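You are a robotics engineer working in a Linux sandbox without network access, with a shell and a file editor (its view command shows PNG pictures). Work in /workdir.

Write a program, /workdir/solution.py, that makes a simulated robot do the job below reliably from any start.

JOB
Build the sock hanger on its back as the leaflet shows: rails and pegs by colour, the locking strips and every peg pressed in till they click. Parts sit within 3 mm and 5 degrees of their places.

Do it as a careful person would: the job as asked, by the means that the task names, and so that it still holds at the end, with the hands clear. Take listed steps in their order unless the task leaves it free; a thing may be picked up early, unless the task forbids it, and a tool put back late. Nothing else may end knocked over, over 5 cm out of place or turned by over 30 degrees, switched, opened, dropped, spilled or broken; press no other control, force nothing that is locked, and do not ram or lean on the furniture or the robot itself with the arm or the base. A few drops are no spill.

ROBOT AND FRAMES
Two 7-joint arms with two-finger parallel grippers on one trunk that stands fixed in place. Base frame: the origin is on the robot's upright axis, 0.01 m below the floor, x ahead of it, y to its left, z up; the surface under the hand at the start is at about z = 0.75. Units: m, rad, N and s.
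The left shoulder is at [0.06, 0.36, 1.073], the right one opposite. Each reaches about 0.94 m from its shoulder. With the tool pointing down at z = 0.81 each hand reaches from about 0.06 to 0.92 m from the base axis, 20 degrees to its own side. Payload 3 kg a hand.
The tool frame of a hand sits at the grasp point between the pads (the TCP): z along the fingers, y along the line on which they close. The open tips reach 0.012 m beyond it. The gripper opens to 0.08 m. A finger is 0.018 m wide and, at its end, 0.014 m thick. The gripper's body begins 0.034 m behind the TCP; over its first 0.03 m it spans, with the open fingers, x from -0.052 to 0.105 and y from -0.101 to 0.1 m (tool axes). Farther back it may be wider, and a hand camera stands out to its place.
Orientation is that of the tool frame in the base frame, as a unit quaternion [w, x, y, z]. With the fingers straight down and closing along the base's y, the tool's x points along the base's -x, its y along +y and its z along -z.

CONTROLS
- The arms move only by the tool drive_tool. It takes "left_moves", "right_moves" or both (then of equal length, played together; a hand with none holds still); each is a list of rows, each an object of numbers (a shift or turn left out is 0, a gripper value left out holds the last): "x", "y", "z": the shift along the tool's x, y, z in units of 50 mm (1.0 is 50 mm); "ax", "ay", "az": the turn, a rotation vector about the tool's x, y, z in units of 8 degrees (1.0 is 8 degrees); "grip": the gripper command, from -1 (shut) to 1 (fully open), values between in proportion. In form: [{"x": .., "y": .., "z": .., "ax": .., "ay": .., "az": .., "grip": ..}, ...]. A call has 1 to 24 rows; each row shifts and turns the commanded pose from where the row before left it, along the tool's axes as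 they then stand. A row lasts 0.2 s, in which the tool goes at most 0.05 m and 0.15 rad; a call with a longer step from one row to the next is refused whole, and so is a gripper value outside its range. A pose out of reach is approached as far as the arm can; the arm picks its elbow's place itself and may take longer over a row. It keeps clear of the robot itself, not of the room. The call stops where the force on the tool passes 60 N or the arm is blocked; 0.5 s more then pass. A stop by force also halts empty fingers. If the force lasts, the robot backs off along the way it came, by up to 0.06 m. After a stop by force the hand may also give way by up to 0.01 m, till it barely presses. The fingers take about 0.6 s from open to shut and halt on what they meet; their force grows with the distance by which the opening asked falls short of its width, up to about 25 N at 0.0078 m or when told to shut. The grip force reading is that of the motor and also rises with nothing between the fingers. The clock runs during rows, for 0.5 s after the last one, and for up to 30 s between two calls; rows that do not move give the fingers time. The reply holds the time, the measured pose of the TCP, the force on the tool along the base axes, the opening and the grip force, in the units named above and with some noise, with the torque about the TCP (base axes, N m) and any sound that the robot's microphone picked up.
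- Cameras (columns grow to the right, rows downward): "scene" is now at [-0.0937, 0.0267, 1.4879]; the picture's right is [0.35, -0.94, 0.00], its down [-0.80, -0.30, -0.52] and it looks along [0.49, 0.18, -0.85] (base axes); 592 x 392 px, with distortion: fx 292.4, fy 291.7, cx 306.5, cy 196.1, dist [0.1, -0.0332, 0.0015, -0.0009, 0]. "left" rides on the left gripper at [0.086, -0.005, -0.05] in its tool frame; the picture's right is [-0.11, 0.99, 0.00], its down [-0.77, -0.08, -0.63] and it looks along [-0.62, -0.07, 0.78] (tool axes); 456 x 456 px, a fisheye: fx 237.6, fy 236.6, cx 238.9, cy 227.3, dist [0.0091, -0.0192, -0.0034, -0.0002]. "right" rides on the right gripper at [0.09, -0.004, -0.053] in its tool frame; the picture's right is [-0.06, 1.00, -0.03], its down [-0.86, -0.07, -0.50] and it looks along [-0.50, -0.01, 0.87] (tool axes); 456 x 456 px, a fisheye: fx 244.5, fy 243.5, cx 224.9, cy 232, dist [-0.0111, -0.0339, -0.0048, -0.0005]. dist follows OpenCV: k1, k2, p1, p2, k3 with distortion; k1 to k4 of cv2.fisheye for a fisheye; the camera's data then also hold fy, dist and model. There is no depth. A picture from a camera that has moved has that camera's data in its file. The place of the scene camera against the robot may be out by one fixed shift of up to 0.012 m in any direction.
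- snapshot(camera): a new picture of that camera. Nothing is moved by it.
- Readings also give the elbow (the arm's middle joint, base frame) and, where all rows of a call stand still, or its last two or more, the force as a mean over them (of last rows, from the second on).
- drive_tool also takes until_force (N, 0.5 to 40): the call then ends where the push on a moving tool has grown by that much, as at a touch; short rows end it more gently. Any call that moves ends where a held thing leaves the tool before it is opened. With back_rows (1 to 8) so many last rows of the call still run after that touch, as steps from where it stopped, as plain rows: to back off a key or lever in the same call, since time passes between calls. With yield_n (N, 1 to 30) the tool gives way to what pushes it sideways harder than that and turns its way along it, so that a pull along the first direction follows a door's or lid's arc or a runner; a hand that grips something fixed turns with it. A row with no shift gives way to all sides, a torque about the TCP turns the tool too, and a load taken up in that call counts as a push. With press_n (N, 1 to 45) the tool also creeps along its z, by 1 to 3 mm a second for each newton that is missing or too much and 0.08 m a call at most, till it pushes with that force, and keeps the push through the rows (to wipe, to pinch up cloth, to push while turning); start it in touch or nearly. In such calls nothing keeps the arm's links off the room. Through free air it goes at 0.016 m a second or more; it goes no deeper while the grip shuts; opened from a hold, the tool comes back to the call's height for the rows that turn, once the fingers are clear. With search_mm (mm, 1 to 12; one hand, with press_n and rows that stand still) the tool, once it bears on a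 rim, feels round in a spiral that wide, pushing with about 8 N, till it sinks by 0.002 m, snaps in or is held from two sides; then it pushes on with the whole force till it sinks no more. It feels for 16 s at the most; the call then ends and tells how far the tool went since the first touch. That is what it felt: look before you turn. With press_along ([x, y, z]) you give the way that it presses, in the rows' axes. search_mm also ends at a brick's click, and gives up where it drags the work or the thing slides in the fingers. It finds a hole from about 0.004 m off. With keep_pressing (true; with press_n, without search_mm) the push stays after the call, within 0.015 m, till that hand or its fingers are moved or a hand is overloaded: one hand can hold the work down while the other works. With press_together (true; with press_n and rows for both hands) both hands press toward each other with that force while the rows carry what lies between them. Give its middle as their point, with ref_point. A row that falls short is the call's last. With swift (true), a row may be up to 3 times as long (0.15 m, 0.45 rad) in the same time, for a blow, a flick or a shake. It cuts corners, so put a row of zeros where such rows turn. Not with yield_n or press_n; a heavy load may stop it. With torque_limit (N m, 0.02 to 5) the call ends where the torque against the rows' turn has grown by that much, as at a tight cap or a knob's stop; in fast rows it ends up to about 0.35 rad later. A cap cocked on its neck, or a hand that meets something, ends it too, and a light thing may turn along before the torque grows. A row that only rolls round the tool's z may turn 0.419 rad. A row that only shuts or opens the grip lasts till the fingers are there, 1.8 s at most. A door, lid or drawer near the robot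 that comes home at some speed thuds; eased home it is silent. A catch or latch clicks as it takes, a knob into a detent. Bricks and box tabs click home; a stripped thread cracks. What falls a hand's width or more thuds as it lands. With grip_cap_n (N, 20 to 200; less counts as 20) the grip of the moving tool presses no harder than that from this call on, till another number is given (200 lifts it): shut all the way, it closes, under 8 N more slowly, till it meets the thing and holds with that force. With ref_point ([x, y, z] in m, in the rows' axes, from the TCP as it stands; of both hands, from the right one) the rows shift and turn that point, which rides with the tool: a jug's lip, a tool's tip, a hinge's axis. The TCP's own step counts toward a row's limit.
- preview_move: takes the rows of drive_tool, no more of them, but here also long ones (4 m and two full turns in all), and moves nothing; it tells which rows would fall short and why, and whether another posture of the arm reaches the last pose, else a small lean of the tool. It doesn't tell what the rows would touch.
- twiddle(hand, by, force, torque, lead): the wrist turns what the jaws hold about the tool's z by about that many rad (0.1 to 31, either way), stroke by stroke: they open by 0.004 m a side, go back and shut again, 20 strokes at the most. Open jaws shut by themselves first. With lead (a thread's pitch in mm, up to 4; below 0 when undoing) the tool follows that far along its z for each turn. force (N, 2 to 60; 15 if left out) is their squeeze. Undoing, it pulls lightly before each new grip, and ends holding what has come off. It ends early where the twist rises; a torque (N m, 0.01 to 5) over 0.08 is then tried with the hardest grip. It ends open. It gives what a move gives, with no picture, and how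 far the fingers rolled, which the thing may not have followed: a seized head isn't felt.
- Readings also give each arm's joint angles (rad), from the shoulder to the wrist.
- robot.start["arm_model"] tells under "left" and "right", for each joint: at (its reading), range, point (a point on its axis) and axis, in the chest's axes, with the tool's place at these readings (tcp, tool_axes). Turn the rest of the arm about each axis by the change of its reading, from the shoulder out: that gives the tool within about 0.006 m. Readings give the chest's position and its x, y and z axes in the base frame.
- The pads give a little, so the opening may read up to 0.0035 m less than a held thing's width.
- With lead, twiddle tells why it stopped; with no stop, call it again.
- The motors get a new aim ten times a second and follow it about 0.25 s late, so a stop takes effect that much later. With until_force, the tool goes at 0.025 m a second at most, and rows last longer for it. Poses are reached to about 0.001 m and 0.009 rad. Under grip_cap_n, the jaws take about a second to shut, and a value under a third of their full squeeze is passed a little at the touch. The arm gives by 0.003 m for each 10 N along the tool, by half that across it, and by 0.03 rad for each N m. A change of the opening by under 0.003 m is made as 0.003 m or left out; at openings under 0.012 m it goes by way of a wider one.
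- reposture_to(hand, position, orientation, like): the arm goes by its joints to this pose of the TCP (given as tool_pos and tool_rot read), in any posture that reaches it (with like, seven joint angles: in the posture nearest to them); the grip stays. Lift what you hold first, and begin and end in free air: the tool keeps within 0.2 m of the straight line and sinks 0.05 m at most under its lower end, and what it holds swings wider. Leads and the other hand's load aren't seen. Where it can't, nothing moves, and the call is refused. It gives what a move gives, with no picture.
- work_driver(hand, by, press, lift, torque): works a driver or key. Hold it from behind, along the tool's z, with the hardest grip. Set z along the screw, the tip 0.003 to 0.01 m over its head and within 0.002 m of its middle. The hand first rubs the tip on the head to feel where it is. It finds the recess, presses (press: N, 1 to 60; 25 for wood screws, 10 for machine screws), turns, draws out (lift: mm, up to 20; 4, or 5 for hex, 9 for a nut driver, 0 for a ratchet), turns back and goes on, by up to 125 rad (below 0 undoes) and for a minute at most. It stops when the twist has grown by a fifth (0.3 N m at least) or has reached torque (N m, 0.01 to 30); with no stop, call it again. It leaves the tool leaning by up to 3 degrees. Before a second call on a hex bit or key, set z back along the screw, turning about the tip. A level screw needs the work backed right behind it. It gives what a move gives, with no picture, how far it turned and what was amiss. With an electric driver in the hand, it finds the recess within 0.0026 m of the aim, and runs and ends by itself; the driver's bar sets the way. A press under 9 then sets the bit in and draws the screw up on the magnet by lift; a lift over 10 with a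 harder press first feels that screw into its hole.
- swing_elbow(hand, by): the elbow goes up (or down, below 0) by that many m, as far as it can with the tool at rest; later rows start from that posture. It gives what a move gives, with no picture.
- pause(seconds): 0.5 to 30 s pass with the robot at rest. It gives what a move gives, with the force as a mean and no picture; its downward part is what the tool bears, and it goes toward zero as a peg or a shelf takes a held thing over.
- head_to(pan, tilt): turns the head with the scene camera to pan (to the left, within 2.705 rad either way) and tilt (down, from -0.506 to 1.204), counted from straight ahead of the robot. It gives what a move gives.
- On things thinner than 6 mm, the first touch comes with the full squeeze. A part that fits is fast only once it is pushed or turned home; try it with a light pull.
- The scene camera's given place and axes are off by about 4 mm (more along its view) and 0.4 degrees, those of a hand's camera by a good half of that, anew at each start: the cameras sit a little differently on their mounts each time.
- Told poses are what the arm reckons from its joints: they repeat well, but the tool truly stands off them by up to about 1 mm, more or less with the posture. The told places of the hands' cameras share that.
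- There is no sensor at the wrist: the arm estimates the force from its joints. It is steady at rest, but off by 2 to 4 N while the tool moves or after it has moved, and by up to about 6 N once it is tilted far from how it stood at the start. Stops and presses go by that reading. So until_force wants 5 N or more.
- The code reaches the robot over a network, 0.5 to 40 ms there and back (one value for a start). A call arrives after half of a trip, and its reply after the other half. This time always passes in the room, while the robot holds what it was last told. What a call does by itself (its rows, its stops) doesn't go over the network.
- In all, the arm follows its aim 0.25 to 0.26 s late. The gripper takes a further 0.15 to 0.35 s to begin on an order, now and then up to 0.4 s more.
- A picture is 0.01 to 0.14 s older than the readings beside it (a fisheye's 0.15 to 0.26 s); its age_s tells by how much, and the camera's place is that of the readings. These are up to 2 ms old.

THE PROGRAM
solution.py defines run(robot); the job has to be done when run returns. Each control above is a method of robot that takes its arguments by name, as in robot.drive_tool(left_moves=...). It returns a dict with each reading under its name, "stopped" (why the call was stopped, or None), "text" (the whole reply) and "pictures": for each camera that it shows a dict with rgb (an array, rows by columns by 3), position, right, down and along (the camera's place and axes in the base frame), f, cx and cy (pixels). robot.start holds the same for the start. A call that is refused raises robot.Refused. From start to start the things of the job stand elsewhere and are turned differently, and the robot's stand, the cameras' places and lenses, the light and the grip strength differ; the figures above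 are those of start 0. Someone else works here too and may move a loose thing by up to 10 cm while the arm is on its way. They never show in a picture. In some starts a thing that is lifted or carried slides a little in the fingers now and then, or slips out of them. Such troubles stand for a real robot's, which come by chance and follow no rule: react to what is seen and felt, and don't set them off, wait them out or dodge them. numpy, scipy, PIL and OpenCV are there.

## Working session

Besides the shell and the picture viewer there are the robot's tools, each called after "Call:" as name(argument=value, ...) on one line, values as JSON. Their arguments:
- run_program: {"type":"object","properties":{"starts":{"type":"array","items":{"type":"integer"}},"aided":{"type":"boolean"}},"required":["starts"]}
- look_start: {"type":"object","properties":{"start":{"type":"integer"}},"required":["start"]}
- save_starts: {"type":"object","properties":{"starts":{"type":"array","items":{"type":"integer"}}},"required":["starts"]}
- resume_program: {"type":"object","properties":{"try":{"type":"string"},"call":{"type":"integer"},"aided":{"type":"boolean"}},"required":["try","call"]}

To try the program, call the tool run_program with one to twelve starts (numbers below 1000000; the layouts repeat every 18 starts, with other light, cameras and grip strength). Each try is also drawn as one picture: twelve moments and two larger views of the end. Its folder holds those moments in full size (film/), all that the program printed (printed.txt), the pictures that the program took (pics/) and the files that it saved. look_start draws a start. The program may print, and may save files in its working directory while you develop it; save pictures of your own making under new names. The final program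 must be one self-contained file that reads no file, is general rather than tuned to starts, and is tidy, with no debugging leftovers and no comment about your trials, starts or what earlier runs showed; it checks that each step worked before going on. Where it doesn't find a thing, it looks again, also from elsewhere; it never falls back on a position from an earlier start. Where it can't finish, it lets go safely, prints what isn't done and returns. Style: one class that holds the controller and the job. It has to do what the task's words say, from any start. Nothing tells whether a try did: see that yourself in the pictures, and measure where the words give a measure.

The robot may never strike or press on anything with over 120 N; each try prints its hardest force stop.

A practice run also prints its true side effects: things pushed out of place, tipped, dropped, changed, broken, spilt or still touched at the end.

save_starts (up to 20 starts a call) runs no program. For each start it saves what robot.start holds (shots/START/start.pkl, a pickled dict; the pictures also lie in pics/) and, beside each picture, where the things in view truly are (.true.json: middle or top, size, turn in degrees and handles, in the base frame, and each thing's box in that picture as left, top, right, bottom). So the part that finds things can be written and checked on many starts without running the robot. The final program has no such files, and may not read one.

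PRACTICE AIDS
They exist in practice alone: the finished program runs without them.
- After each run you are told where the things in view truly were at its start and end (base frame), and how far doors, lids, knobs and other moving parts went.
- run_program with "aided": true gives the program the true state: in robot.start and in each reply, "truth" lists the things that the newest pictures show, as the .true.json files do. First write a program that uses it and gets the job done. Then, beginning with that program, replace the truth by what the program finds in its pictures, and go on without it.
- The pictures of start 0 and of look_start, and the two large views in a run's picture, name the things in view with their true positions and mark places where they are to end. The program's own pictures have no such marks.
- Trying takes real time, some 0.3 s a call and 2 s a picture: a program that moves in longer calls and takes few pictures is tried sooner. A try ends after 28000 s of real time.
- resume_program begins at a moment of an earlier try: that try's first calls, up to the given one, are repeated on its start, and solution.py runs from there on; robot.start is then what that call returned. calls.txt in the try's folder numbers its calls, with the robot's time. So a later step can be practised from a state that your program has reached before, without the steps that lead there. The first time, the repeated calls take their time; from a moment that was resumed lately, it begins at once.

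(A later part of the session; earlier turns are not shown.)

View /workdir/tmp/fin_059.png

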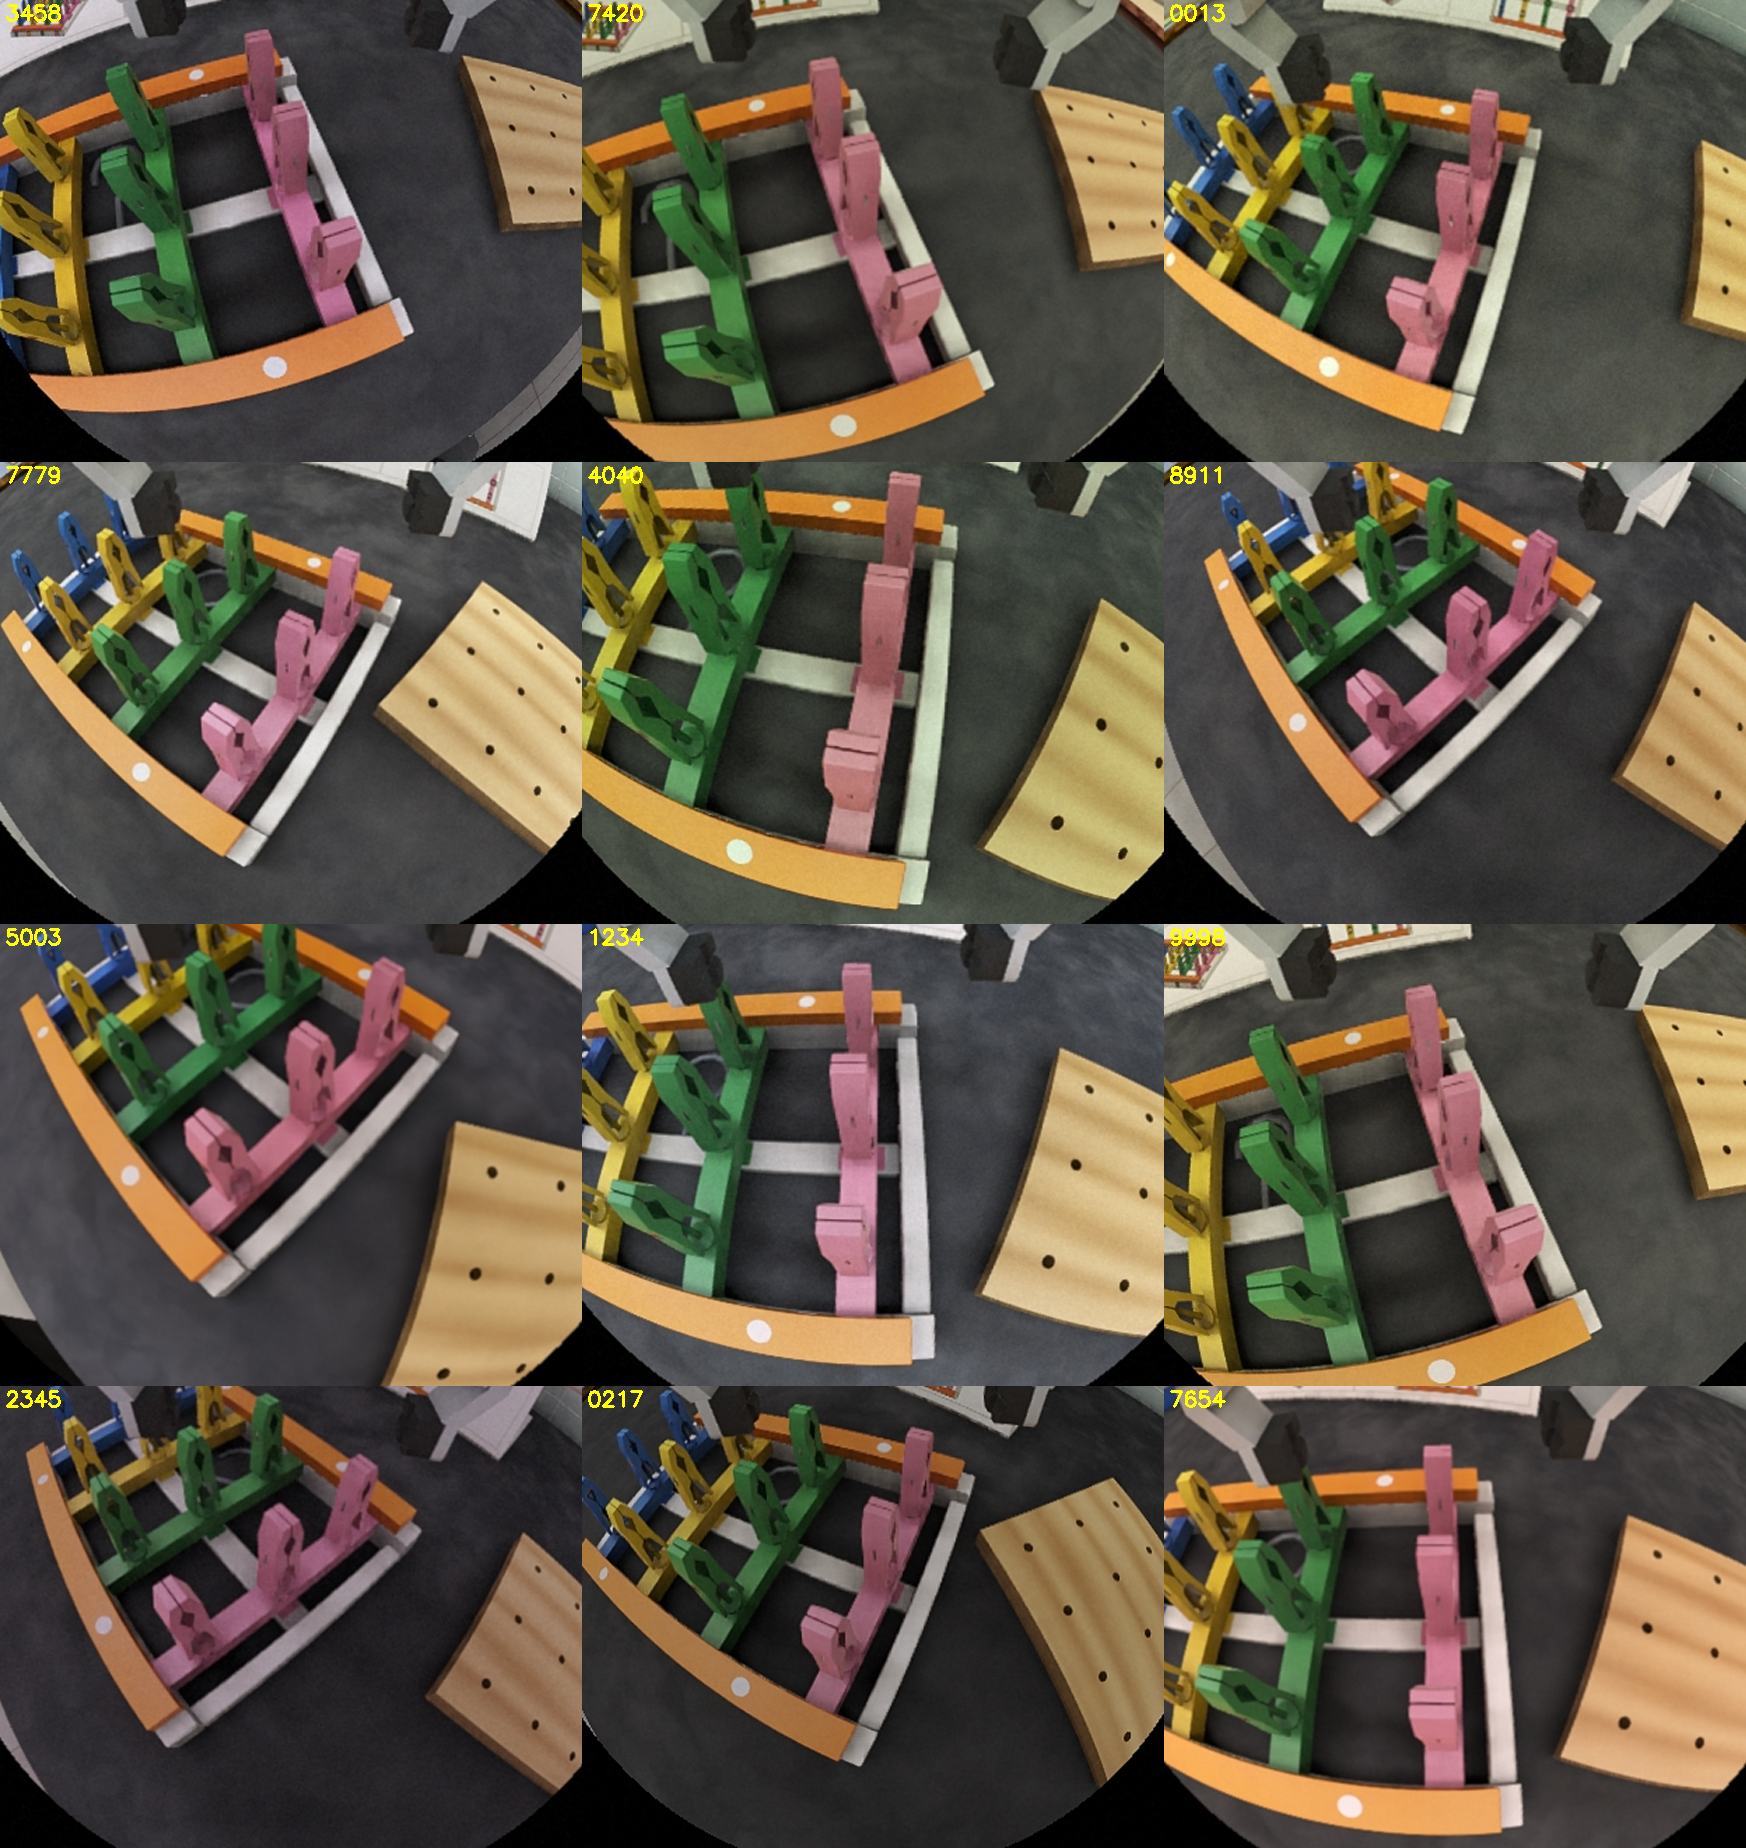

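View /workdir/tmp/a.png

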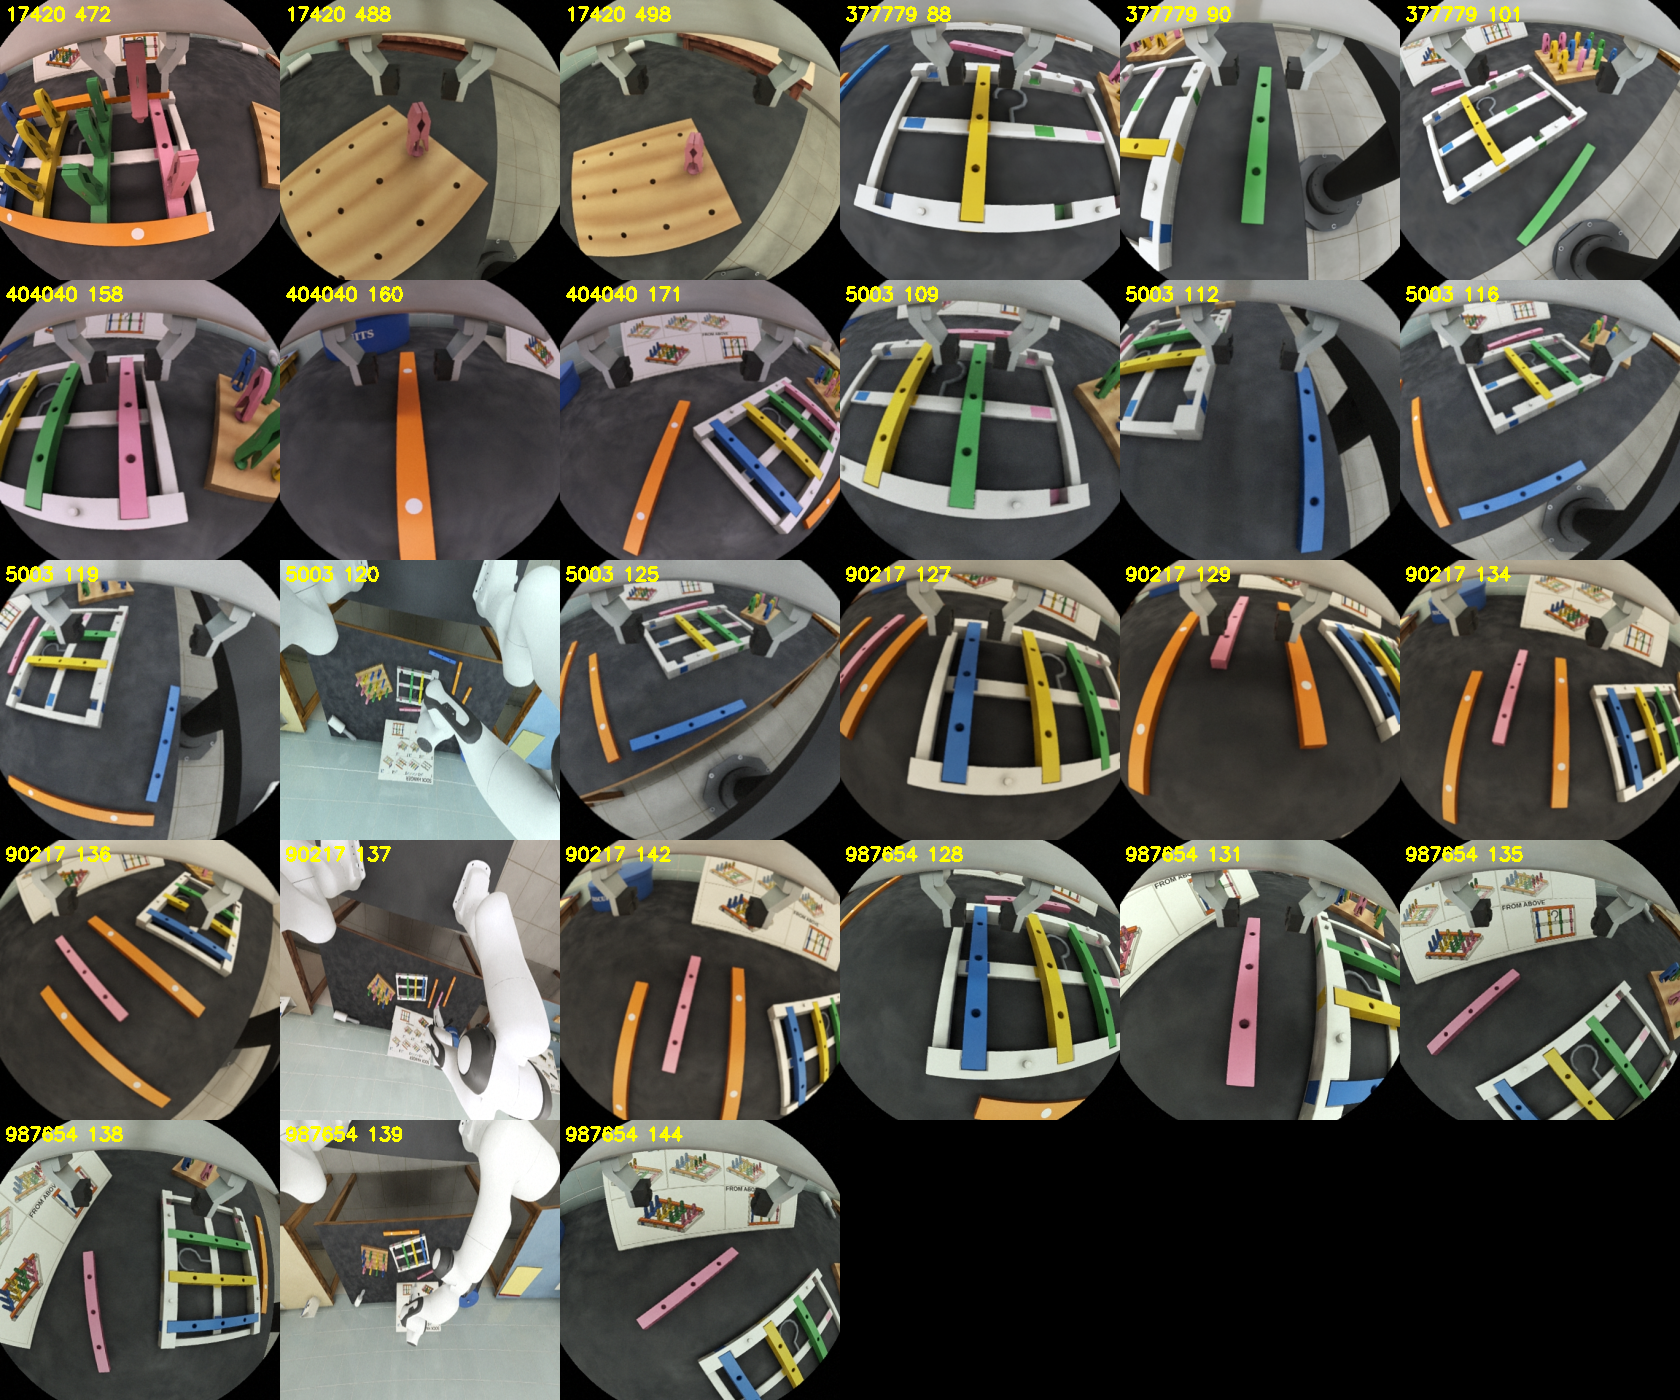

